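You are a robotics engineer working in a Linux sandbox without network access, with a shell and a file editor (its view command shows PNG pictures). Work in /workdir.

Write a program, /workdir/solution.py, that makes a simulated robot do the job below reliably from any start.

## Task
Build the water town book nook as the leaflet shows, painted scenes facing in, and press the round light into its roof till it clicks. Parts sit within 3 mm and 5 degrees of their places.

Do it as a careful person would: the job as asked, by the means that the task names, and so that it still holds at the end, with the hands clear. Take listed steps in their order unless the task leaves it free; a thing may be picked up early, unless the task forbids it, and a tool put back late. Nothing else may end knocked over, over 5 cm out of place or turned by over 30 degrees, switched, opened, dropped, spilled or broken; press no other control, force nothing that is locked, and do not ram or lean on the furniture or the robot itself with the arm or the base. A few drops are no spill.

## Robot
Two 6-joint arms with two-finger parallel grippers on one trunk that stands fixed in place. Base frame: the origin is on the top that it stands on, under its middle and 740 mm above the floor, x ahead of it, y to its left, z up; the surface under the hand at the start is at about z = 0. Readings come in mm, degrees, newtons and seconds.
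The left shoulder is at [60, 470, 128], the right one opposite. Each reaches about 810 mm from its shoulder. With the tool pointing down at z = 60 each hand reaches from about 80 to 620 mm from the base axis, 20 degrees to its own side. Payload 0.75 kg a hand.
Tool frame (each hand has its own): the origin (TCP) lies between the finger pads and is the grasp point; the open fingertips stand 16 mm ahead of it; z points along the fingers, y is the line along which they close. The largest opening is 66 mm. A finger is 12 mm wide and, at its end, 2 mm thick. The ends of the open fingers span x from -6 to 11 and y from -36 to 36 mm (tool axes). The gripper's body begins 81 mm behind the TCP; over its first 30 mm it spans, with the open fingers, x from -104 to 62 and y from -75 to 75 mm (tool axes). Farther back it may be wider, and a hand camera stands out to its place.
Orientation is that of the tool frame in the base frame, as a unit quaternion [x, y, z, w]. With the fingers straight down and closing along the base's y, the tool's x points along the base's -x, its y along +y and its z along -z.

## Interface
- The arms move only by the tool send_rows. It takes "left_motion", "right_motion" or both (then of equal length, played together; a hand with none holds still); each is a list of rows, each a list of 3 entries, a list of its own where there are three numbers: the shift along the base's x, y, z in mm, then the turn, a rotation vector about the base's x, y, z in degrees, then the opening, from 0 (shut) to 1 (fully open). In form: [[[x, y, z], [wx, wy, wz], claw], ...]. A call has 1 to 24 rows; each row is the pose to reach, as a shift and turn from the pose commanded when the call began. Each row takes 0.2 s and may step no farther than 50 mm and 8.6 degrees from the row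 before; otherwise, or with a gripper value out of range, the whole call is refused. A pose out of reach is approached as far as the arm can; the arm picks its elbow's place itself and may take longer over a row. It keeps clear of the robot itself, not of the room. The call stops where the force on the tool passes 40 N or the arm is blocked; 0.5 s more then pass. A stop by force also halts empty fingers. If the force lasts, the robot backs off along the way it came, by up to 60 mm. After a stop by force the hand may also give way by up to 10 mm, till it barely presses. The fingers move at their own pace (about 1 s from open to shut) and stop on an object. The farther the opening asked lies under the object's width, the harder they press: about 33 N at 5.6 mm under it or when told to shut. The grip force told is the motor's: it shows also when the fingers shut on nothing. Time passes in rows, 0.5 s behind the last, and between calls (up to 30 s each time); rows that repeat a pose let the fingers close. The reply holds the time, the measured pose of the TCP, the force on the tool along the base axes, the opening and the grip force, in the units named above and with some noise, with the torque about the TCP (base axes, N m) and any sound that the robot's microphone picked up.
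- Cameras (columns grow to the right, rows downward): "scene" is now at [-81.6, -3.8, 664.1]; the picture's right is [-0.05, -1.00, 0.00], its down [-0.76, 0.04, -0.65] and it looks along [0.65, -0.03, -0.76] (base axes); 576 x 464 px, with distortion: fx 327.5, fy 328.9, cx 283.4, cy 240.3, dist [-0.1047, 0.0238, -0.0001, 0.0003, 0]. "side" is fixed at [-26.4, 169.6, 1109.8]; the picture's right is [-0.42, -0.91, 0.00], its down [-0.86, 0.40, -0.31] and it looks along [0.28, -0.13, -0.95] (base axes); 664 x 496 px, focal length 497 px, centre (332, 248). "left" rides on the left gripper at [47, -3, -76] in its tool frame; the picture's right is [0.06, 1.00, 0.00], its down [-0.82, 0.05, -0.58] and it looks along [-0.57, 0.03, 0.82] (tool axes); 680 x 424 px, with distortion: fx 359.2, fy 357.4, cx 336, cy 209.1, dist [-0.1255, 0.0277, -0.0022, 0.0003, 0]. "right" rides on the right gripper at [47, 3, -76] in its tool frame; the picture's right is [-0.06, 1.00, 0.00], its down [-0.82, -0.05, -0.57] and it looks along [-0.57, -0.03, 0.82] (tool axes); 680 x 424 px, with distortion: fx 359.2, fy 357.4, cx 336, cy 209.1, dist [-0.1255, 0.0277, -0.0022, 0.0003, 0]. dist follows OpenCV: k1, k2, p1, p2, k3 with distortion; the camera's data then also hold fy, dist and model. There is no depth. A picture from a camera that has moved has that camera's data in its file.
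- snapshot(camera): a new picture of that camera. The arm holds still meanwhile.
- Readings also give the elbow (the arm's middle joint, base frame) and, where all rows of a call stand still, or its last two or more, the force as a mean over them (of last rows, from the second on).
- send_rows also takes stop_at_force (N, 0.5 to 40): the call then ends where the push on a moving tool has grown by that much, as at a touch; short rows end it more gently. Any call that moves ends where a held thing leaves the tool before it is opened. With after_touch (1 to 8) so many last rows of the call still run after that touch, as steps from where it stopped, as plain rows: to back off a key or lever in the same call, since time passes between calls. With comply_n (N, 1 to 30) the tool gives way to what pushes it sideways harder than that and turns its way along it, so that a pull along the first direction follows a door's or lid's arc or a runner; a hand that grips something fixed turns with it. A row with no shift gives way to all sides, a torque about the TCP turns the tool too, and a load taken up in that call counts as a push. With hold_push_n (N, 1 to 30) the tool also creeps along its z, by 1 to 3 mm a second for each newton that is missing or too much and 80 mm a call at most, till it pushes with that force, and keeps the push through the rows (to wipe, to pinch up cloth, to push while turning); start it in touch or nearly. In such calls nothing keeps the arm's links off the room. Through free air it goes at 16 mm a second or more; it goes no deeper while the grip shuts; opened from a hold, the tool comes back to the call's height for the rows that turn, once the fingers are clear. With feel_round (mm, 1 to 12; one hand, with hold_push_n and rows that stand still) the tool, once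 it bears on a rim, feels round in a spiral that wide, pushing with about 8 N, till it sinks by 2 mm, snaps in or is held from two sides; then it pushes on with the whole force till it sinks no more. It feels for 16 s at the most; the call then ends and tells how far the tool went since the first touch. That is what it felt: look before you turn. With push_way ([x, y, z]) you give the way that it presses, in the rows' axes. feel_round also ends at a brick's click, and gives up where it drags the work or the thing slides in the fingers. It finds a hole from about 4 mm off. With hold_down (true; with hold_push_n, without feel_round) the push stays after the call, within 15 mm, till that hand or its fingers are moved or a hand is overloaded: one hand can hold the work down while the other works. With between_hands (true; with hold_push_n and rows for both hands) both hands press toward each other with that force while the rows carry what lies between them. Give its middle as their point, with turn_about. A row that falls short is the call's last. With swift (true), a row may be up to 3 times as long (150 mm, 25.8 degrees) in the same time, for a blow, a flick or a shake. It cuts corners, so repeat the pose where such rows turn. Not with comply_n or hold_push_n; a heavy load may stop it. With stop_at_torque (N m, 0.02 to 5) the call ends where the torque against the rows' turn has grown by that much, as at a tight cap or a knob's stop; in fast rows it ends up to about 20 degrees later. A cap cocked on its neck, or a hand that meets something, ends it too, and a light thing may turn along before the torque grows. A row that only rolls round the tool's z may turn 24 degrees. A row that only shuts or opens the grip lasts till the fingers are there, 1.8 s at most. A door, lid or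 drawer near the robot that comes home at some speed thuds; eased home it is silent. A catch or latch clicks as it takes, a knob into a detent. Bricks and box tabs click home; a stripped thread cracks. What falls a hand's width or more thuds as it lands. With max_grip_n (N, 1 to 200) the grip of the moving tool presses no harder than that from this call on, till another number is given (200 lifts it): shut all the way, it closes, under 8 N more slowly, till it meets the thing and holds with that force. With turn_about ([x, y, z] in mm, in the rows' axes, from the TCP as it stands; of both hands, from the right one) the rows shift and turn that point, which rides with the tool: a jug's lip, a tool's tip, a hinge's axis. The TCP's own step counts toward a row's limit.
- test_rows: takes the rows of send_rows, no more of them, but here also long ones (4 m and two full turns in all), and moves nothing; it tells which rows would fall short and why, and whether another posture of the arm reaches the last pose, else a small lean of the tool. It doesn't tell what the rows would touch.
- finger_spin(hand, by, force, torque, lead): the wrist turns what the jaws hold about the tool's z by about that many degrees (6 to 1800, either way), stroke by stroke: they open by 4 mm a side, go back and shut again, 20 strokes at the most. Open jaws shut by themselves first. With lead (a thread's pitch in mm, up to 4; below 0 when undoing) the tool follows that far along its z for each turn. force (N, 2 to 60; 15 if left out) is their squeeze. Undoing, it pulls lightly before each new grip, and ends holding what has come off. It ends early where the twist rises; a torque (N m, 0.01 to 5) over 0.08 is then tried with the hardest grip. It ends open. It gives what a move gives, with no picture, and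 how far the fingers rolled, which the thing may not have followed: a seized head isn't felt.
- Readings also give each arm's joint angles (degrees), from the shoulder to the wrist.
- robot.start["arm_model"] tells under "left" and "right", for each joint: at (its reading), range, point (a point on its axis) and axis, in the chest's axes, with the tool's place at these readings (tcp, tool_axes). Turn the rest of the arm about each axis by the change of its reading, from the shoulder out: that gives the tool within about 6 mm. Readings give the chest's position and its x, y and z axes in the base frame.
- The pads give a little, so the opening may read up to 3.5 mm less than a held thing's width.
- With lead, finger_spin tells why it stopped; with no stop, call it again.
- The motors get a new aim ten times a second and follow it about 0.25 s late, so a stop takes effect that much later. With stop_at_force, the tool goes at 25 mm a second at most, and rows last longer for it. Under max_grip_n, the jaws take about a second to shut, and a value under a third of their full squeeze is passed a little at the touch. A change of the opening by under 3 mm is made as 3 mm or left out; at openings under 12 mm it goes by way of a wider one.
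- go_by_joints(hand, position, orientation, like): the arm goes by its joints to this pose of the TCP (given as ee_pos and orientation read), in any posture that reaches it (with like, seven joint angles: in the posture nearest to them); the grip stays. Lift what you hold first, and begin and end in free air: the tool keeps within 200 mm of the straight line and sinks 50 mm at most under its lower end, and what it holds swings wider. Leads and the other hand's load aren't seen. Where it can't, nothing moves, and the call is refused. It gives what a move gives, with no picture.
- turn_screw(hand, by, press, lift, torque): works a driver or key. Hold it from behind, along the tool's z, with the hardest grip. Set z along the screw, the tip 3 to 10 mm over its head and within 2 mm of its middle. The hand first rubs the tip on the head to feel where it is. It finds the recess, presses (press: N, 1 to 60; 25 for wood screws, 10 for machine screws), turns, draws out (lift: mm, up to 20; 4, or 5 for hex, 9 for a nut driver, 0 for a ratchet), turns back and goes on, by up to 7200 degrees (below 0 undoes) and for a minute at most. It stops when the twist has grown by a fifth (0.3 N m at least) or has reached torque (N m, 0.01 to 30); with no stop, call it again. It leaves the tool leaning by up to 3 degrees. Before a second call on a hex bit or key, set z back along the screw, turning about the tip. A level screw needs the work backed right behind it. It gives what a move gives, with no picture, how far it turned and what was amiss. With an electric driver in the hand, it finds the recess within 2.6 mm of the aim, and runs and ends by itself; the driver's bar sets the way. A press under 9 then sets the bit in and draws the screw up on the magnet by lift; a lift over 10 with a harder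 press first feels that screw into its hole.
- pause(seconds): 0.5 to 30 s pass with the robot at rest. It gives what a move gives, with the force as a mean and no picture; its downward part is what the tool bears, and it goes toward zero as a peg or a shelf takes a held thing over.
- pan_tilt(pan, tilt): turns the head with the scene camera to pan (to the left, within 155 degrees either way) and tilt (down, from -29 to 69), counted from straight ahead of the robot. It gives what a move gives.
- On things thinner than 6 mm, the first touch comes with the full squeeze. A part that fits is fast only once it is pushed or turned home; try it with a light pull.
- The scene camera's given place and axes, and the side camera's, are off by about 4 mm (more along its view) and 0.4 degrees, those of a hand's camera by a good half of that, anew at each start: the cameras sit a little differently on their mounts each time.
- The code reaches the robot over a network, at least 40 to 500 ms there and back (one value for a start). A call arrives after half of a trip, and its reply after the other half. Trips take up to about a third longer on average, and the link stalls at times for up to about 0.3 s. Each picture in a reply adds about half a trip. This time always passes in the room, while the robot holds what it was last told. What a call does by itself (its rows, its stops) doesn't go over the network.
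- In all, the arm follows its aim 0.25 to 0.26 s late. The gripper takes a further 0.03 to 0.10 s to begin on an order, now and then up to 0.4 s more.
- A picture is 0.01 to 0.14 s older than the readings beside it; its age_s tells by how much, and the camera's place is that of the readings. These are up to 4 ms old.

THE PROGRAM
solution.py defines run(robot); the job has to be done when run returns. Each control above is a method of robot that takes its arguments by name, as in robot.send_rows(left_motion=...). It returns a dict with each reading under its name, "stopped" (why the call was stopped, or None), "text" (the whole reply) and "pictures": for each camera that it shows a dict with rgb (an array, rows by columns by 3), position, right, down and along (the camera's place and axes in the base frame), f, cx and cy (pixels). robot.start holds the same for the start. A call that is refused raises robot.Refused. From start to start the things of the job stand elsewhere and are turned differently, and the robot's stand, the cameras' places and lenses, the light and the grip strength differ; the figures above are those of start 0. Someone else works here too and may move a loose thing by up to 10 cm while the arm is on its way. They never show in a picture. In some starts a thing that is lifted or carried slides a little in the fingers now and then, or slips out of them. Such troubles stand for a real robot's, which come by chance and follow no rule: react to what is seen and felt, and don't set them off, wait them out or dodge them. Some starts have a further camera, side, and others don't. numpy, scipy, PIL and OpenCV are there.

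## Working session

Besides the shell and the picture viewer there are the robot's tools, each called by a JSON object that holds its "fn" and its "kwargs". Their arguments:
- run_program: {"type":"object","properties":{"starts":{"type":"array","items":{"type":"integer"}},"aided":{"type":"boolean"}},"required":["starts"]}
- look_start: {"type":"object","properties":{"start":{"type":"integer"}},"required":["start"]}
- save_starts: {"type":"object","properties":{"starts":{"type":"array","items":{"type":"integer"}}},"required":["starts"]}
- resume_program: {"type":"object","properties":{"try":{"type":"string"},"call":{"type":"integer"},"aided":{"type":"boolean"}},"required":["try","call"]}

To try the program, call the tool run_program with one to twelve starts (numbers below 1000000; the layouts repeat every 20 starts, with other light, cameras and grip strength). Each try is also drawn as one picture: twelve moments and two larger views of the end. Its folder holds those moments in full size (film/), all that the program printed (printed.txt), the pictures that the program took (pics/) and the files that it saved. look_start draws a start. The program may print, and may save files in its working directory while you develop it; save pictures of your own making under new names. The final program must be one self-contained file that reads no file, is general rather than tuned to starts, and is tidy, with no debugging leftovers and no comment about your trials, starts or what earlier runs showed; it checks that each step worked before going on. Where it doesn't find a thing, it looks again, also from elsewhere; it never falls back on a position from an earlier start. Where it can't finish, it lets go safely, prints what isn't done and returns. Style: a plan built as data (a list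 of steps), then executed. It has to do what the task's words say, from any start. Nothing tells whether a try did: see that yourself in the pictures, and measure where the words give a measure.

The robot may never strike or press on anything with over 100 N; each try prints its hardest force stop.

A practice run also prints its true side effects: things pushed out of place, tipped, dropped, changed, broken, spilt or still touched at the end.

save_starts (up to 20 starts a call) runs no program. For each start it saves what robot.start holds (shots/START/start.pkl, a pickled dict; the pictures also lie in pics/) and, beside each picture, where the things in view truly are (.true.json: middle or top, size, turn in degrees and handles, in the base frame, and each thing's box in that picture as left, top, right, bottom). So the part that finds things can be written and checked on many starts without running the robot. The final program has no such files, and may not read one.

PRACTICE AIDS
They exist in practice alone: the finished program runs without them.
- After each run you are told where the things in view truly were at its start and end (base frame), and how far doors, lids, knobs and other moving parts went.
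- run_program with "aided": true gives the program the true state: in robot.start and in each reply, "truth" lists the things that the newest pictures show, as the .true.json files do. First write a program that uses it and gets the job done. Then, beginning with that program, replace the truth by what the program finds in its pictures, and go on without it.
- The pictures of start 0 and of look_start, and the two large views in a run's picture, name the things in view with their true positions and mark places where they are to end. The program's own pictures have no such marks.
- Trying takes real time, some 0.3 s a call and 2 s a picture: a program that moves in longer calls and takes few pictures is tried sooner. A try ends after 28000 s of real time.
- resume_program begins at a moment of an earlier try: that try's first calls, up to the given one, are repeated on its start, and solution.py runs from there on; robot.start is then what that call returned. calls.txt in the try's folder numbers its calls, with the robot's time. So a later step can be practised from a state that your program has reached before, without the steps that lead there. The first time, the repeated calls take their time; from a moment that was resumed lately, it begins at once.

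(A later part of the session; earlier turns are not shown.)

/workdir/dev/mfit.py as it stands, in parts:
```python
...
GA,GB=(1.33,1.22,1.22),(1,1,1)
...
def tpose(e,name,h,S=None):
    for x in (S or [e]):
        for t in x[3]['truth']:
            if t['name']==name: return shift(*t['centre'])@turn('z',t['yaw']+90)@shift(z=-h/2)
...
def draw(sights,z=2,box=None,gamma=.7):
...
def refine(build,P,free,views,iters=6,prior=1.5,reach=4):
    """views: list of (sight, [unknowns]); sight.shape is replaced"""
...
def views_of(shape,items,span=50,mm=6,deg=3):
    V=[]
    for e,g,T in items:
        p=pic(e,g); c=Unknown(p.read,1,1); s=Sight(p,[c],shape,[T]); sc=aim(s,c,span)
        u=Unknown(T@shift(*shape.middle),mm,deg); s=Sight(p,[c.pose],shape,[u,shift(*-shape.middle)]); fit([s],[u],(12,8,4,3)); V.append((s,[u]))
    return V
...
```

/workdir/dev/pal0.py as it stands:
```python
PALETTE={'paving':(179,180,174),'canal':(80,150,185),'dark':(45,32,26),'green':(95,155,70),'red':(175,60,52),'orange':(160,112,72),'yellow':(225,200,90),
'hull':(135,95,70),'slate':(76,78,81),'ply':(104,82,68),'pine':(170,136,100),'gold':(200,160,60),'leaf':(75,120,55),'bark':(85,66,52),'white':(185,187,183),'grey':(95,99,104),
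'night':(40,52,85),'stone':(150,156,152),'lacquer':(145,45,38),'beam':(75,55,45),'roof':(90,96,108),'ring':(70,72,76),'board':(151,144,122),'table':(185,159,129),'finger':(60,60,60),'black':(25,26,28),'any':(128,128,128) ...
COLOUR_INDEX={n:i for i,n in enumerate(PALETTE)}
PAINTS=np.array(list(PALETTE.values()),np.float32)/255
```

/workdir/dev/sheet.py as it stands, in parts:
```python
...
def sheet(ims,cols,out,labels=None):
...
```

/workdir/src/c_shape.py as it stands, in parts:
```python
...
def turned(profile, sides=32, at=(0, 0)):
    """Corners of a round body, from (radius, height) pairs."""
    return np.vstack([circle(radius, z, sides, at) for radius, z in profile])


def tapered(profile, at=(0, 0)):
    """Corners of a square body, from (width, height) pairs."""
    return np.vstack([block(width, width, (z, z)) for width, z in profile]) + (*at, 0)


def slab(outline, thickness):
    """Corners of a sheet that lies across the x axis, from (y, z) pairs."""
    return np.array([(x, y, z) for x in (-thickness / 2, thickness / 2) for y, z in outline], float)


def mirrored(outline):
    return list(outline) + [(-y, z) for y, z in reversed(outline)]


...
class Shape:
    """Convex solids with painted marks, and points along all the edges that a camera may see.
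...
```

```bash
cd /workdir && cat dev/x2.py dev/sheet.py dev/crop.py dev/truth.py dev/k1.py; sed -n '/^def run/,$p' solution.py; cat shots/0/pics/*scene*.true.json | head -c 5000
```

```text
import pickle
LOG=[]
SH={'left':np.array([60,470,128.]),'right':np.array([60,-470,128.])}
def reading(rep,h): return frame(Rotation.from_quat(rep[h+'_orientation']).as_matrix(),rep[h+'_ee_pos'])
GS=[(0,s*y,z,r) for s in(-1,1) for y,z,r in[(35,8,10),(38,-10,13),(42,-35,18),(45,-62,24)]]+[(0,y,-108,40) for y in(-48,0,48)]+[(-82,0,-104,34),(-50,0,-115,28),(47,0,-80,24),(0,0,-160,42),(0,0,-200,48)]
GS=np.array(GS,float)
def spheres(h,Q):
    U,F,W,T=chain(SH[h],np.atleast_2d(Q))
    def ap(T,p): return np.einsum('nij,kj->nki',T[:,:3,:3],p)+T[:,None,:3,3]
    fa=np.array([[0,0,z] for z in range(0,300,45)],float); ua=np.array([[0,0,z] for z in range(120,330,60)],float)
    return np.concatenate([ap(T,GS[:,:3]),ap(F,fa),ap(U,ua)],1),np.r_[GS[:,3],[45]*len(fa),[45]*len(ua)]
class World:
    def __init__(s,truth):
        s.B=[]
        for t in truth:
            if t['name']=='nook kit board':
                c=t['centre']; s.B.append((shift(c[0],c[1],4),np.array([150,420,5.]))); s.B.append((shift(340,c[1]-147,28),np.array([20,60,28.]))); continue
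            sz=np.array(t['size'],float); T=shift(*t['centre'])@turn('z',t['yaw'])
            if t['tilt']>45: sz=np.array([sz[2],sz[2],sz[0]])
            s.B.append((T,sz/2))
        s.B.append((shift(-30,0,350),np.array([70,45,400.])))
        s.Ti=np.array([inv(b[0]) for b in s.B]); s.H=np.array([b[1] for b in s.B])
    def clear(s,h,Q,qo):
        P,r=spheres(h,Q)
        L=np.einsum('bij,nkj->nkbi',s.Ti[:,:3,:3],P)+s.Ti[:,:3,3]
        d=(np.linalg.norm(np.maximum(np.abs(L)-s.H,0),axis=-1).min(-1)-r).min(-1)
        d=np.minimum(d,(P[...,2]-r).min(-1))
        Po,ro=spheres(OTHER[h],qo)
        d2=(np.linalg.norm(P[:,:,None]-Po[0],axis=-1)-r[:,None]-ro).min((1,2))-10
        return np.minimum(d,d2)
WT=np.array([600,550,400,200,220,110.])
def line(a,b,step=12):
    n=max(1,int(np.ceil(np.abs((b-a)*WT).max()/step))); return a+(b-a)*np.linspace(0,1,n+1)[1:,None]
def route(W,h,a,b,qo,m=14):
    m=min(m,W.clear(h,a,qo)[0]-1,W.clear(h,b,qo)[0]-1)
    ok=lambda x,y:W.clear(h,line(x,y),qo).min()>m
    if ok(a,b): return [b]
    best=None
    for k in range(300):
        v=[]
        for q in (a,b):
            T=chain(SH[h],q)[3]; v.append(solve_joints(SH[h],shift(*(RNG.normal(size=3)*[40,40,50]+[-15,0,90]))@T))
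        if min(joint_room(np.array(v)))<0: continue
        if ok(a,v[0]) and ok(v[1],b) and ok(*v): return v+[b]
    return None
class Arm:
    def __init__(s, robot, hand,W):
        s.r=robot; s.h=hand; s.T=reading(robot.start,hand); s.c=1.0; s.rep=robot.start; s.W=W
    @property
    def q(s): return solve_joints(SH[s.h],s.T)
    def rows(s,Ts,c=None,**kw):
        c=s.c if c is None else c
        rows=[[[float(x) for x in T[:3,3]-s.T[:3,3]],[float(x) for x in Rotation.from_matrix(T[:3,:3]@s.T[:3,:3].T).as_rotvec()/DEG],c] for T in Ts]
        s.rep=rep=s.r.send_rows(**{s.h+'_motion':rows},**kw); s.T=Ts[-1]; s.c=c
        LOG.append(('move',s.h,s.T.copy(),{k:v for k,v in rep.items() if k not in('pictures','truth')}))
        extra=[l for l in rep['text'].split('\n') if not l.startswith(('clock','left_','right_','chest','head','left joints','right joints'))]
        if extra or rep['stopped']:
            print('!!',extra,rep['stopped']); s.T=reading(rep,s.h)
        return rep
    def go(s,qb,c=None):
        path=route(s.W,s.h,s.q,qb,s.o.q)
        if path is None: print('no route'); return False
        Ts=[]; a=s.q
        for b in path:
            st=40
            while True:
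                seg=list(chain(SH[s.h],np.r_[[a],line(a,b,st)])[3])
                if all(gap(x,y)[0]<45 and gap(x,y)[1]<8.3 for x,y in zip(seg,seg[1:])): break
                st*=.9
            Ts+=seg[1:]+[seg[-1]]; a=b
        for i in range(0,len(Ts),24): s.rows(Ts[i:i+24],c)
        return True
    def snap(s,tag='',cam=None):
        cam=cam or s.h
        rep=s.r.snapshot(camera=cam)
        LOG.append(('snap',cam,tag,rep)); return rep
    def look(s,tag,P,az,el,dist,snap=True):
        """camera looks along azimuth az, el degrees below the horizon"""
        best=None
        for dd in (0,20,40,70,100):
          C=[]
          for off in (16,22,28):
            for roll in range(-180,180,10):
              for da,de in((0,0),(8,0),(-8,0),(0,8),(0,-6),(16,6),(-16,6)):
                V=shift(*P)@turn('z',az+da)@turn('y',el+de-90)@DOWN@turn('z',roll)@shift(z=-dist-dd)
                C.append((V@turn('y',off)@shift(-47,0,76),abs(roll)*.05+abs(da)+abs(de)+abs(off-22)*.3))
          Q=solve_joints(SH[s.h],np.array([c[0] for c in C])); cost=np.array([c[1] for c in C])
          k=np.flatnonzero(joint_room(Q)>0)
          if len(k): k=k[s.W.clear(s.h,Q[k],s.o.q)>16]
          if len(k):
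              best=Q[k[np.argmin(cost[k]+np.abs(Q[k]-s.q).sum(1))]]; break
        if best is None: print(tag,az,el,'no view'); return
        if s.go(best):
            if snap: s.snap(tag)
            print(tag,az,el,dist+dd,(best/DEG).round(),(reading(s.rep,s.h)[:3,3]-s.T[:3,3]).round(1),s.rep['clock'])
def setup(robot):
    W=World(robot.start['truth']); L=Arm(robot,'left',W); Rr=Arm(robot,'right',W); L.o=Rr; Rr.o=L
    return L,Rr,{t['name']:np.array(t['centre']) for t in robot.start['truth']}
def park(A): A.go(solve_joints(SH[A.h],shift(200,380*(1 if A.h=='left' else -1),300)@turn('z',-30 if A.h=='left' else 30)@DOWN))
def save(): pickle.dump(LOG,open('log.pkl','wb'))
import sys,pickle,cv2,numpy as np
def snaps(run):
    L=pickle.load(open(f'/workdir/runs/{run}/log.pkl','rb'))
    return [e for e in L if e[0]=='snap']
def sheet(ims,cols,out,labels=None):
    ims=[np.ascontiguousarray(i) for i in ims]
    h=max(i.shape[0] for i in ims); w=max(i.shape[1] for i in ims)
    rows=(len(ims)+cols-1)//cols
    S=np.zeros((rows*h,cols*w,3),np.uint8)
    for k,i in enumerate(ims):
        if labels: cv2.putText(i,str(labels[k]),(4,16),0,0.5,(0,255,255),1)
        S[k//cols*h:k//cols*h+i.shape[0],k%cols*w:k%cols*w+i.shape[1]]=i
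    cv2.imwrite(out,S)
if __name__=='__main__':
    S=snaps(sys.argv[1]); idx=[int(a) for a in sys.argv[3:]]
    sheet([S[i][3]['pictures'][S[i][1]]['rgb'][::-1,::-1,::-1] for i in idx],int(sys.argv[2]),'/workdir/v/a.png',[f'{i} {S[i][2]}' for i in idx])
import sys; sys.path.insert(0,'/workdir/dev')
from sheet import *
# crop run cols zoom size idx... : crop round the look-at point
S=snaps(sys.argv[1]); cols=int(sys.argv[2]); z=float(sys.argv[3]); n=int(sys.argv[4]); idx=[int(a) for a in sys.argv[5:]]
ims=[]
for i in idx:
    im=S[i][3]['pictures'][S[i][1]]['rgb'][:,:,::-1]
    cy=max(n//2,125); c=im[cy-n//2:cy+n//2,336-n//2:336+n//2][::-1,::-1]
    c=(255*(c/255.)**0.75).astype(np.uint8)
    ims.append(cv2.resize(c,None,fx=z,fy=z,interpolation=cv2.INTER_CUBIC))
sheet(ims,cols,'/workdir/v/a.png',[f'{i} {S[i][2]}' for i in idx])
import json,glob
def truth(s):
    d={}
    for f in glob.glob(f'/workdir/shots/{s}/pics/*.true.json'):
        for t in json.load(open(f))['things']: d[t['name']]=t
    return d
if __name__=='__main__':
    T=[truth(s) for s in range(20)]
    names=[]
    for t in T:
        for n in t:
            if n not in names: names.append(n)
    for n in names:
        print(n)
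        for s,t in enumerate(T):
            if n in t:
                x=t[n]; print('  ',s,x['centre'],x['size'],x['yaw'],x['tilt'],x['foot_top_z'], {k:v for k,v in x.items() if k not in ('name','centre','size','yaw','tilt','foot_top_z','box')})
exec(open('/workdir/dev/mfit.py').read())
T=shift(320,-35,31); sh=plinth(PP)
def table(items,h):
    out=[]
    for e,g in items:
        p=pic(e,g); c=Unknown(p.read,1,1); s=Sight(p,[c],sh,[T]); aim(s,c,60)
        c=Unknown(c.pose,15,3); s=Sight(p,[c],sh,[T]); fit([s],[c],(12,8,4,3))
        Tr=p.read@inv(MOUNT[h]); Tt=c.pose@inv(MOUNT[h])
        qr,qt=solve_joints(SH[h],Tr),solve_joints(SH[h],Tt)
        print(e[2],round(s.match,2),(qr/DEG).round(1),'dq',((qt-qr)/DEG).round(2),'dp',(Tt-Tr)[:3,3].round(1),'dR',(Rotation.from_matrix(Tt[:3,:3]@Tr[:3,:3].T).as_rotvec()/DEG).round(1),'sd',np.sqrt(np.diag(c.spread))[:3].round(2))
        out.append((qr,qt,Tr,Tt))
    return out
A3=snaps('003_start0')
o=table([(e,GA) for e in A[:9]+[A3[i] for i in (0,1,2,3,4,5,9)]],'right'); print()
o2=table([(e,GB) for e in B[:4]],'left'); print()
o3=table([(e,(1.1,1.1,1.1)) for e in C[8:]],'right')
pickle.dump((o,o2,o3),open('dev/k1.pkl','wb'))
L=pickle.load(open('runs/004_start1/log.pkl','rb'))
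M=[e for e in L if e[0]=='move'][-168:]
for j in range(6):
    qc=np.array([solve_joints(SH['right'],e[2]) for e in M[j*28:j*28+28]])/DEG
    qm=np.array([solve_joints(SH['right'],frame(Rotation.from_quat(e[3]['right_orientation']).as_matrix(),e[3]['right_ee_pos'])) for e in M[j*28:j*28+28]])/DEG
    print(j,'cmd',(qc[:,j]-qc[-1,j]).round(2)); print('  got',(qm[:,j]-qc[-1,j]).round(2)); print('  jnt',np.array([e[3]['right_joint angles'][[0,1,3,4,5,6][j]] for e in M[j*28:j*28+28]])); print('  others',(qm-qc)[[0,-1]].round(2).tolist())
def run(robot):
    L,Rr,P=setup(robot)
    k=int(P['red pagoda'][0])
    A=Rr if k in(375,392) else L
    park(A.o)
    h=A.h
    T=shift(330,-35,140)@turn('z',20 if h=='right' else -40)@turn('y',-15)@DOWN
    A.go(solve_joints(SH[h],T))
    q0=A.q
    def pause(t):
        rep=robot.pause(seconds=t); LOG.append(('pause',h,A.T.copy(),{k:v for k,v in rep.items() if k not in('pictures','truth')}))
    for i in range(6): pause(0.5)
    pause(5);pause(5)
    if k in(375,408):
        for j in range(6):
            for d in (1.5,1.6,1.7,2.0,0,-0.1,-0.2,-0.5):
                q=q0.copy(); q[j]+=d*DEG
                A.rows([chain(SH[h],q)[3]])
                for i in range(3): pause(0.5)
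    else:
        for j in range(6):
            for d in list(np.arange(0,1.6,0.08))+list(np.arange(1.6,-0.4,-0.08)):
                q=q0.copy(); q[j]+=d*DEG
                A.rows([chain(SH[h],q)[3]]*2)
    save()
{"time_s": 0.0, "things": [{"name": "red pagoda", "centre": [375.0, 115.0, 59.0], "size": [34.0, 34.0, 100.0], "yaw": -77.0, "tilt": 0, "foot_top_z": [9.0, 109.0], "box": [216, 250, 233, 278]}, {"name": "willow tree", "centre": [468.0, -12.0, 27.0], "size": [36.0, 36.0, 96.0], "yaw": 126.0, "tilt": 91, "foot_top_z": [5.0, 50.0], "box": [264, 226, 291, 253]}, {"name": "lamp post", "centre": [255.0, 100.0, 48.0], "size": [15.0, 15.0, 78.0], "yaw": -90.0, "tilt": 0, "foot_top_z": [9.0, 87.0], "box": [222, 300, 233, 321]}, {"name": "canal boat", "centre": [171.0, 178.0, 19.0], "size": [18.0, 44.0, 37.0], "yaw": -112.0, "tilt": 0, "foot_top_z": [0.0, 37.0], "box": [181, 346, 196, 369]}, {"name": "arched bridge", "centre": [189.0, -173.0, 28.0], "size": [80.0, 20.0, 46.0], "yaw": -34.0, "tilt": 9, "foot_top_z": [-1.0, 56.0], "box": [347, 321, 373, 361]}, {"name": "night sky panel", "centre": [475.0, 100.0, 91.0], "size": [105.0, 5.0, 164.0], "yaw": -90.0, "tilt": 0, "foot_top_z": [9.0, 173.0], "box": [209, 196, 255, 246]}, {"name": "moon gate panel", "centre": [475.0, 250.0, 91.0], "size": [105.0, 5.0, 164.0], "yaw": -90.0, "tilt": 0, "foot_top_z": [9.0, 173.0], "box": [148, 205, 198, 248]}, {"name": "green side wall", "centre": [350.0, 350.0, 91.0], "size": [5.0, 150.0, 164.0], "yaw": -90.0, "tilt": 0, "foot_top_z": [9.0, 173.0], "box": [87, 217, 137, 313]}, {"name": "red side wall", "centre": [360.0, -420.0, 91.0], "size": [5.0, 150.0, 164.0], "yaw": 90.0, "tilt": 0, "foot_top_z": [9.0, 173.0], "box": [433, 207, 486, 296]}, {"name": "lantern beam", "centre": [450.0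, -207.0, 31.0], "size": [105.0, 15.0, 44.0], "yaw": 10.0, "tilt": 0, "foot_top_z": [9.0, 53.0], "box": [346, 222, 365, 256]}, {"name": "nook roof", "centre": [330.0, -325.0, 23.0], "size": [119.0, 175.0, 28.0], "yaw": -90.0, "tilt": 0, "foot_top_z": [9.0, 37.0], "box": [377, 251, 449, 319]}, {"name": "round light", "centre": [355.0, 397.0, 19.0], "size": [40.0, 40.0, 26.0], "yaw": -25.0, "tilt": 21, "foot_top_z": [-3.0, 41.0]}, {"name": "nook plinth", "centre": [320.0, -35.0, 20.0], "size": [124.0, 180.0, 22.0], "yaw": -90.0, "tilt": 0, "foot_top_z": [9.0, 31.0], "box": [262, 256, 321, 330]}, {"name": "nook kit board", "centre": [360.0, -35.0, 28.0], "size": [840.0, 300.0, 56.0], "yaw": -90.0, "tilt": 0, "foot_top_z": [0.0, 56.0], "box": [97, 228, 481, 345]}, {"name": "book nook leaflet", "centre": [625.0, -235.0, 133.0], "size": [420.0, 193.0, 265.0], "yaw": -90.0, "tilt": 0, "foot_top_z": [0.0, 265.0], "box": [279, 109, 444, 229]}]}
```

View /workdir/start0/pics/000_scene.png

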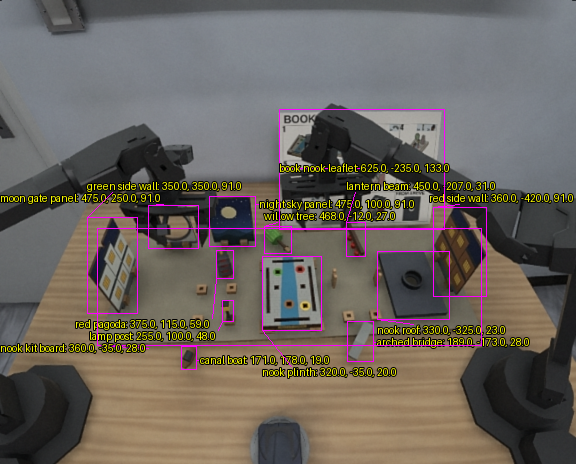

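```bash
cd /workdir && python dev/crop.py 004_start3 4 2 220 12 13 14 15 16 17 18 19 && cp v/a.png v/b.png && python dev/crop.py 004_start3 4 2.75 160 4 5 6 7 8 9 10 11
```

```text
(no output)
```

View /workdir/v/b.png

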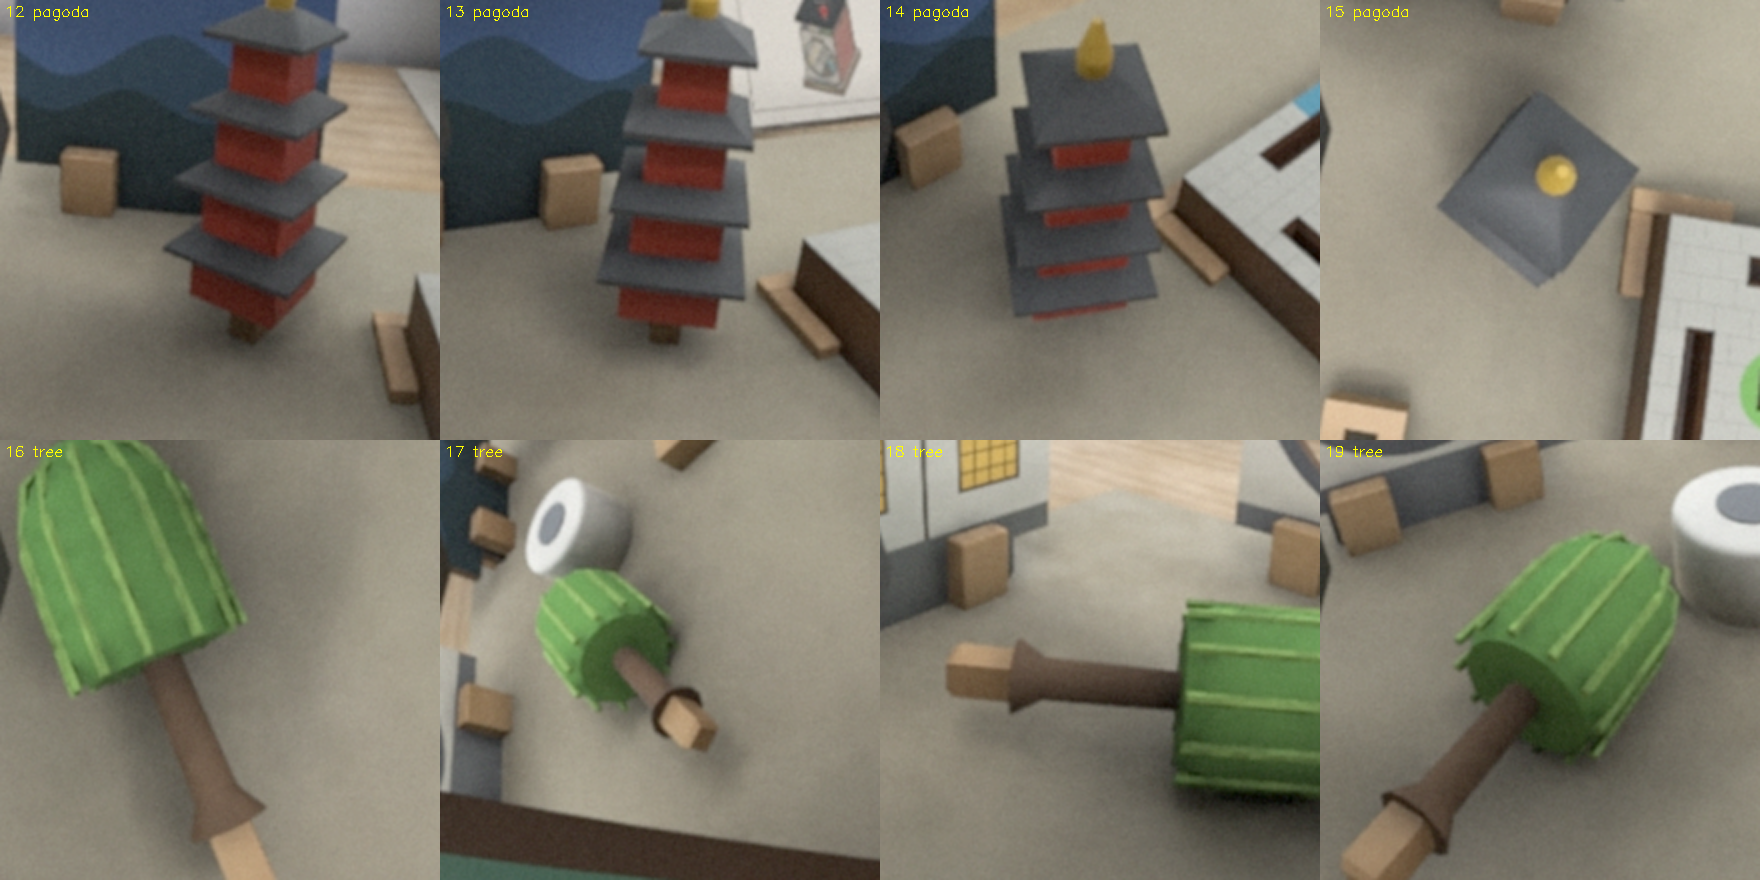

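View /workdir/v/a.png

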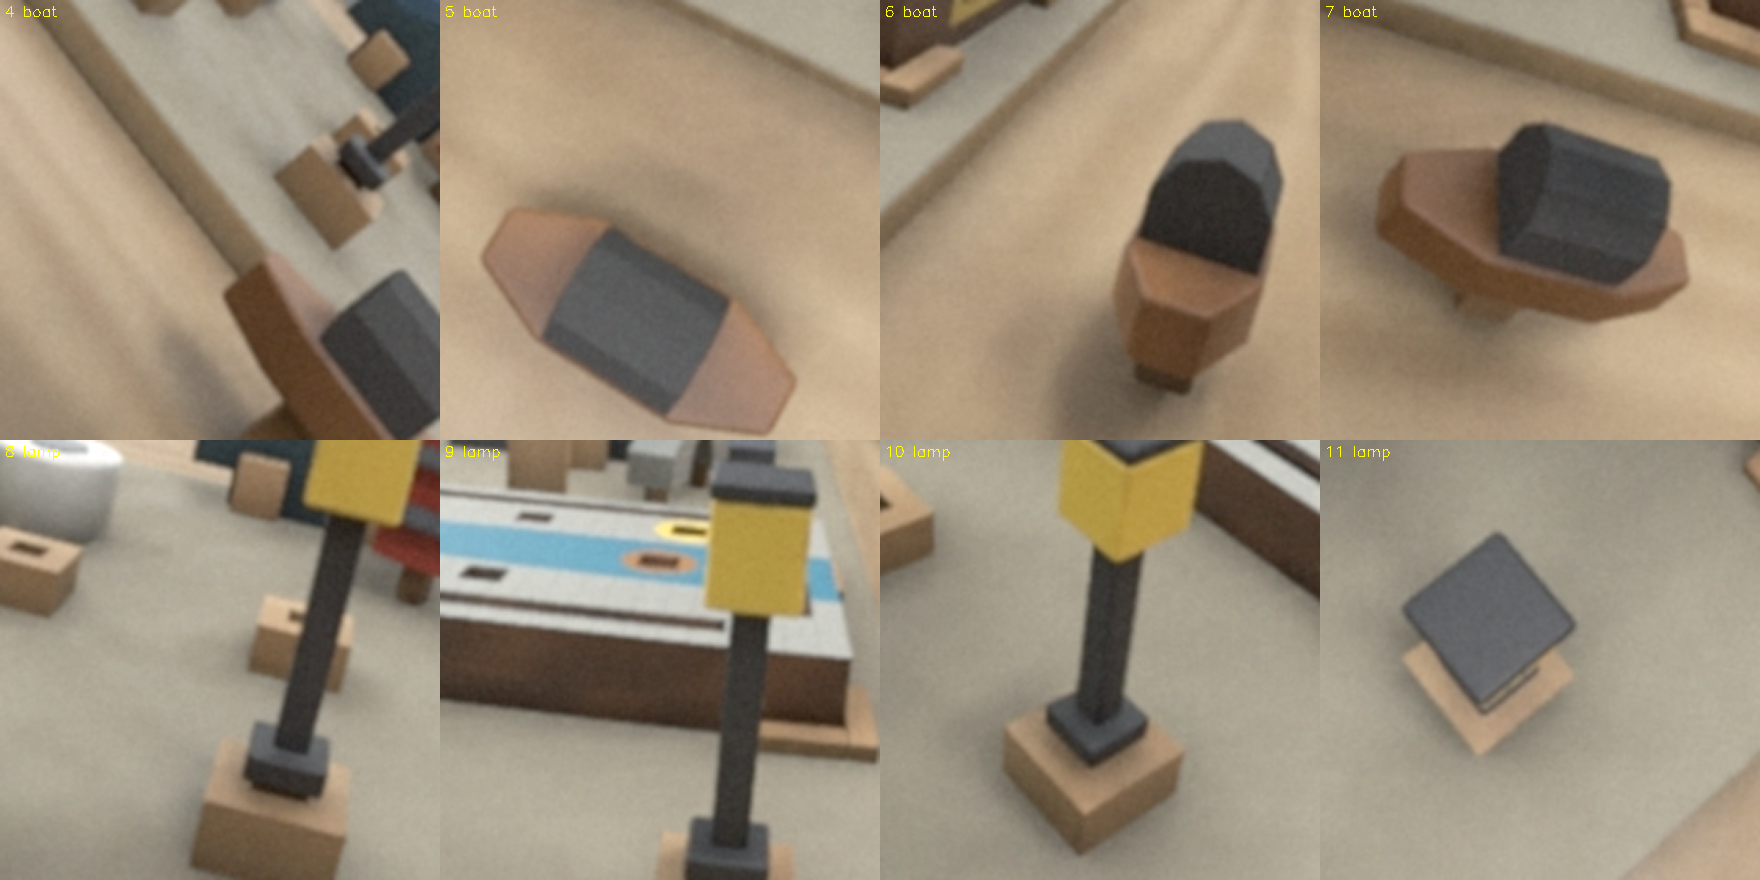

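```bash
cd /workdir && cat > dev/m2.py <<'E'
exec(open('/workdir/dev/mfit.py').read())
def pagoda(P):
    S=[(tapered([(P['peg'],0),(P['peg'],P['z0'])]),'ply')]
    for k in range(4):
        z=P['z0']+k*P['dz']; w=P['w']-k*P['dw']; r=P['r']-k*P['dr']
        S.append((tapered([(w,z),(w,z+P['h'])]),'lacquer'))
        S.append((tapered([(r,z+P['h']),(r,z+P['h']+P['e']),(P['t']-k*P['dr'],z+P['dz'])]),'slate'))
    S.append((turned([(P['f'],P['z0']+4*P['dz']),(P['f'],P['fz']),(P['f2'],100)],12),'gold'))
    return Shape(S)
P=dict(peg=8,z0=14,dz=18.5,w=22,dw=2.3,r=34,dr=2.6,h=12,e=1,t=16,f=3,fz=94,f2=1.2)
V=views_of(pagoda(P),[(e,GB,tpose(e,'red pagoda',100)) for e in B[12:16]])
P=refine(pagoda,P,list(P),V,10)
ims=[draw([v[0]],box=460) for v in V]
def boat(P):
    o=[(x*sx,y*sy) for sx in(-1,1) for sy in(-1,1) for x,y in[(22,P['bw']),(P['bx'],9)]]
    S=[(tapered([(P['peg'],0),(P['peg'],P['z0'])]),'ply'),(np.array([(x,y,z) for x,y in o for z in(P['z0'],P['z1'])]),'hull')]
    S.append((slab(mirrored([(P['c0'],P['z1']),(P['c0'],P['cz1']),(P['c1'],P['cz2']),(P['c2'],37)]),2*P['cl']),'slate'))
    return Shape(S)
P=dict(peg=8,z0=14,z1=25,bw=4,bx=10,c0=8.5,cz1=29,c1=6.5,cz2=34.5,c2=2.5,cl=9)
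V=views_of(boat(P),[(e,GB,tpose(e,'canal boat',37)) for e in B[4:8]])
P=refine(boat,P,list(P),V,10)
ims+=[draw([v[0]],box=460) for v in V]
def lamp(P):
    return Shape([(tapered([(P['b'],P['z0']),(P['b'],P['z1'])]),'slate'),(tapered([(P['p'],P['z1']),(P['p'],P['z2'])]),'slate'),(tapered([(P['l'],P['z2']),(P['l'],P['z3'])]),'window'),(tapered([(15,P['z3']),(15,78)]),'slate'),
      (tapered([(P['h'],0),(P['h'],P['hz'])]),'pine')])
P=dict(b=12,z0=14,z1=19,p=5.5,z2=59,l=14,z3=74,h=21,hz=12)
V=views_of(lamp(P),[(e,GB,tpose(e,'lamp post',78)) for e in B[8:12]])
P=refine(lamp,P,list(P),V,10)
ims+=[draw([v[0]],box=460) for v in V]
sheet(ims,4,'v/a.png')
E
time python dev/m2.py
```

```text
peg=8.24(0.36) z0=12.04(0.35) dz=18.82(0.08) w=23.04(0.21) dw=2.72(0.10) r=33.47(0.20) dr=3.50(0.05) h=12.56(0.12) e=0.18(0.11) t=16.06(1.50) f=2.96(0.96) fz=94.00(1.50) f2=2.79(0.65)
match [np.float64(0.43), np.float64(0.49), np.float64(0.44), np.float64(0.69)]
peg=7.86(0.25) z0=10.44(0.25) z1=19.12(0.23) bw=4.04(0.09) bx=9.90(0.25) c0=7.94(0.11) cz1=26.94(0.51) c1=4.00(0.79) cz2=32.21(1.18) c2=-0.46(0.17) cl=8.94(0.06)
match [np.float64(0.56), np.float64(0.73), np.float64(0.48), np.float64(0.72)]
b=12.72(0.14) z0=14.70(0.20) z1=18.78(0.13) p=5.49(0.08) z2=59.69(0.12) l=14.03(0.11) z3=78.12(0.13) h=22.18(0.12) hz=11.96(0.14)
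match [np.float64(0.72), np.float64(0.71), np.float64(0.76), np.float64(0.61)]
real	0m4.779s
user	0m4.612s
sys	0m0.394s
```

View /workdir/v/a.png

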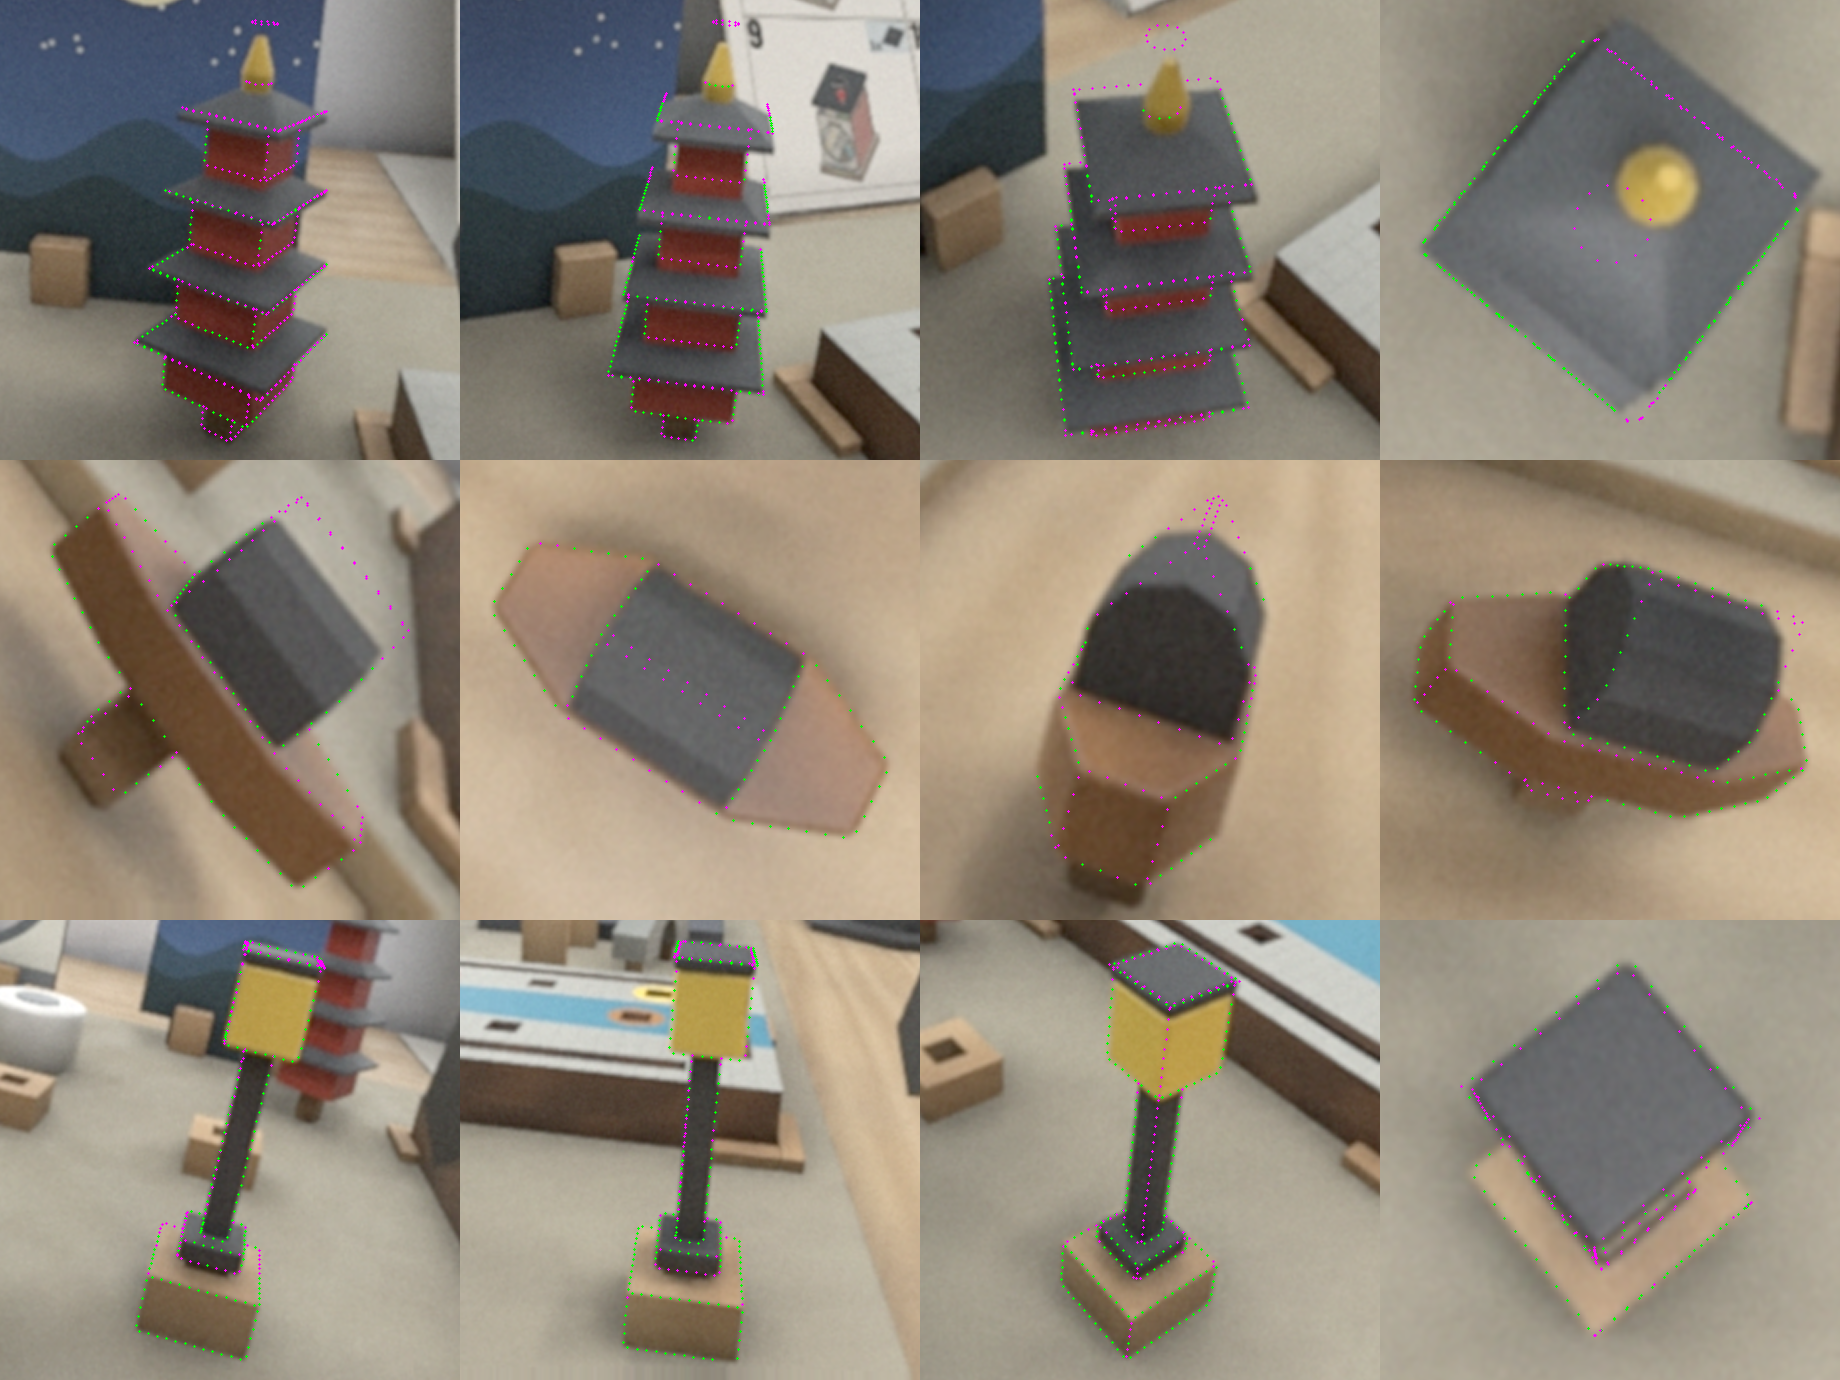

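```bash
cd /workdir && cat > dev/m2.py <<'E'
exec(open('/workdir/dev/mfit.py').read())
def pagoda(P):
    S=[(tapered([(P['peg'],0),(P['peg'],P['z0'])]),'ply')]
    for k in range(4):
        z=P['z0']+k*P['dz']; w=P['w']-k*P['dw']; r=34-k*P['dr']
        S.append((tapered([(w,z),(w,z+P['h'])]),'lacquer'))
        S.append((tapered([(r,z+P['h']),(r,z+P['h']+P['e']),(w-P['t'],z+P['dz'])] if k<3 else [(r,z+P['h']),(r,z+P['h']+P['e']),(P['tw'],P['tz'])]),'slate'))
    S.append((turned([(P['f'],P['tz']),(P['f'],P['fz']),(P['f2'],100)],12),'gold'))
    return Shape(S)
P=dict(peg=8,z0=14,dz=18.5,w=23,dw=2.7,dr=3,h=12,e=1,t=2.7,tw=7,tz=88,f=3,fz=93,f2=1)
V=views_of(pagoda(P),[(e,GB,tpose(e,'red pagoda',100)) for e in B[12:16]])
P=refine(pagoda,P,list(P),V,12,reach=3)
ims=[draw([v[0]],box=460) for v in V]
def boat(P):
    o=[(x*sx,y*sy) for sx in(-1,1) for sy in(-1,1) for x,y in[(22,P['bw']),(P['bx'],9)]]
    S=[(tapered([(P['peg'],0),(P['peg'],P['z0'])]),'ply'),(np.array([(x,y,z) for x,y in o for z in(P['z0'],P['z1'])]),'hull')]
    S.append((slab(mirrored([(P['c0'],P['z1']),(P['c0'],P['cz1']),(P['c1'],P['cz2']),(P['c2'],37)]),2*P['cl']),'slate'))
    return Shape(S)
P=dict(peg=8,z0=14,z1=23,bw=4,bx=10,c0=8,cz1=30.5,c1=5.5,cz2=35,c2=2.5,cl=9)
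V=views_of(boat(P),[(e,GB,tpose(e,'canal boat',37)) for e in B[4:8]])
P=refine(boat,P,list(P),V,10,reach=3)
ims+=[draw([v[0]],box=460) for v in V]
def lamp(P):
    return Shape([(tapered([(P['b'],P['z0']),(P['b'],P['z1'])]),'slate'),(tapered([(P['p'],P['z1']),(P['p'],P['z2'])]),'slate'),(tapered([(P['l'],P['z2']),(P['l'],P['z3'])]),'window'),(tapered([(15,P['z3']),(15,78)]),'slate'),
      (tapered([(P['h'],0),(P['h'],P['hz'])]),'pine')])
P=dict(b=12.5,z0=14,z1=18,p=5.4,z2=58,l=14,z3=75,h=22,hz=12)
V=views_of(lamp(P),[(e,GB,tpose(e,'lamp post',78)) for e in B[8:12]])
P=refine(lamp,P,list(P),V,10,reach=3)
ims+=[draw([v[0]],box=460) for v in V]
sheet(ims,4,'v/a.png')
E
time python dev/m2.py
```

```text
peg=9.08(0.52) z0=14.00(0.49) dz=17.37(0.13) w=23.22(0.30) dw=2.88(0.17) dr=2.86(0.12) h=9.26(0.26) e=-1.58(0.28) t=7.57(0.98) tw=7.61(0.78) tz=88.00(0.54) f=3.27(0.44) fz=93.00(1.50) f2=3.58(0.36)
match [np.float64(0.41), np.float64(0.47), np.float64(0.49), np.float64(0.37)]
peg=8.03(0.17) z0=14.09(0.18) z1=22.76(0.19) bw=4.05(0.09) bx=9.83(0.25) c0=7.99(0.11) cz1=30.16(0.51) c1=5.10(0.39) cz2=34.94(0.41) c2=0.38(0.68) cl=9.02(0.06)
match [np.float64(0.68), np.float64(0.73), np.float64(0.57), np.float64(0.74)]
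b=12.73(0.14) z0=14.70(0.20) z1=18.77(0.13) p=5.49(0.08) z2=59.68(0.12) l=14.04(0.11) z3=78.13(0.13) h=22.20(0.12) hz=11.96(0.14)
match [np.float64(0.73), np.float64(0.71), np.float64(0.76), np.float64(0.61)]
real	0m4.815s
user	0m5.023s
sys	0m0.241s
```

View /workdir/v/a.png

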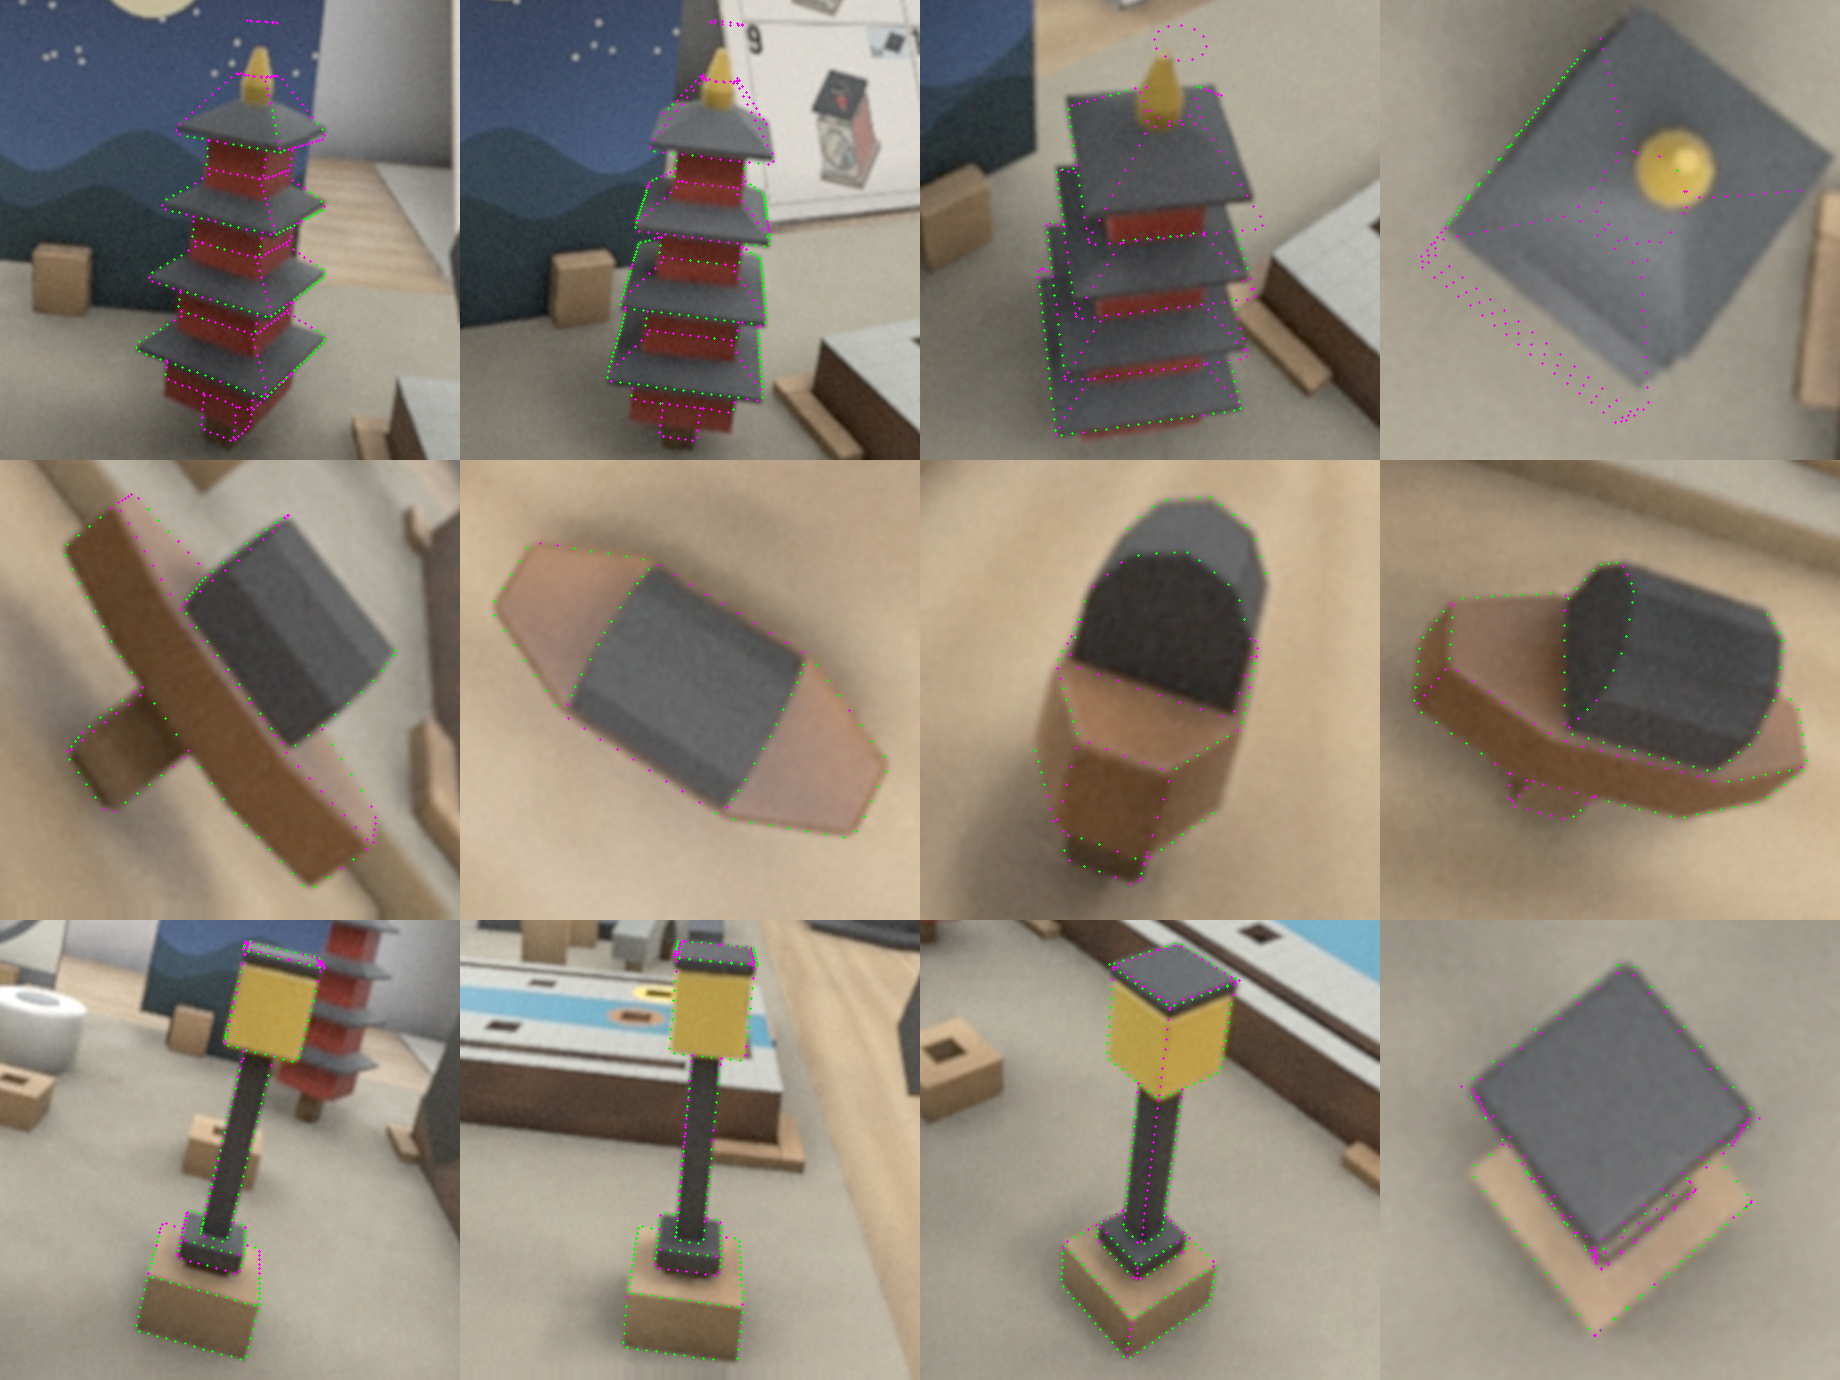

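```bash
cd /workdir && cat > dev/m2.py <<'E'
exec(open('/workdir/dev/mfit.py').read())
def pagoda(P):
    S=[(tapered([(8,0),(8,14)]),'ply')]
    for k in range(4):
        z=14+k*P['dz']; w=P['w']-k*P['dw']; r=34-k*P['dr']
        S.append((tapered([(w,z),(w,z+P['h'])]),'lacquer'))
        S.append((tapered([(r,z+P['h']),(r,z+P['h']+P['e']),(w-P['dw'],z+P['dz']-P['t'])] if k<3 else [(r,z+P['h']),(r,z+P['h']+P['e']),(P['tw'],P['tz'])]),'slate'))
        if k<3: S[-2]=(tapered([(w,z-(P['t'] if k else 0)),(w,z+P['h'])]),'lacquer')
        else: S[-2]=(tapered([(w,z-P['t']),(w,z+P['h'])]),'lacquer')
    S.append((turned([(P['f'],P['tz']),(P['f'],P['fz']),(P['f2'],P['top'])],12),'gold'))
    return Shape(S)
P=dict(dz=17.5,w=23,dw=2.8,dr=2.9,h=12,e=0.8,t=0,tw=7,tz=86,f=3,fz=91,f2=1,top=99)
V=views_of(pagoda(P),[(e,GB,tpose(e,'red pagoda',100)) for e in B[12:16]],mm=3,deg=1.5)
P=refine(pagoda,P,[k for k in P if k not in('e','f2')],V,12,reach=3,prior=.7)
ims=[draw([v[0]],box=460) for v in V]
def lamp(P):
    return Shape([(tapered([(P['b'],14),(P['b'],P['z1'])]),'slate'),(tapered([(P['p'],P['z1']),(P['p'],P['z2'])]),'slate'),(tapered([(P['l'],P['z2']),(P['l'],P['z3'])]),'window'),(tapered([(P['c'],P['z3']),(P['c'],P['z3']+3)]),'slate'),
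      (tapered([(P['h'],0),(P['h'],P['hz'])]),'pine')])
P=dict(b=12,z1=18,p=5.2,z2=57,l=13.4,z3=75,h=21,hz=11.4,c=14)
V=views_of(lamp(P),[(e,GB,tpose(e,'lamp post',78)) for e in B[8:12]])
P=refine(lamp,P,[k for k in P if k!='z3'],V,10,reach=3)
ims+=[draw([v[0]],box=460) for v in V]
sheet(ims,4,'v/b.png')
E
python dev/m2.py; python dev/sheet.py 004_start0 3 9 10 11 12 13 14 15 16 17
```

```text
dz=17.39(0.07) w=23.59(0.18) dw=3.20(0.08) dr=2.78(0.05) h=12.13(0.17) t=1.17(0.16) tw=7.00(0.70) tz=85.03(0.51) f=3.20(0.21) fz=91.00(0.70) top=97.32(0.44)
match [np.float64(0.63), np.float64(0.73), np.float64(0.79), np.float64(0.72)]
b=12.29(0.14) z1=18.12(0.13) p=5.34(0.08) z2=57.47(0.12) l=13.51(0.11) h=21.43(0.12) hz=11.52(0.13) c=13.48(0.17)
match [np.float64(0.72), np.float64(0.73), np.float64(0.74), np.float64(0.73)]
```

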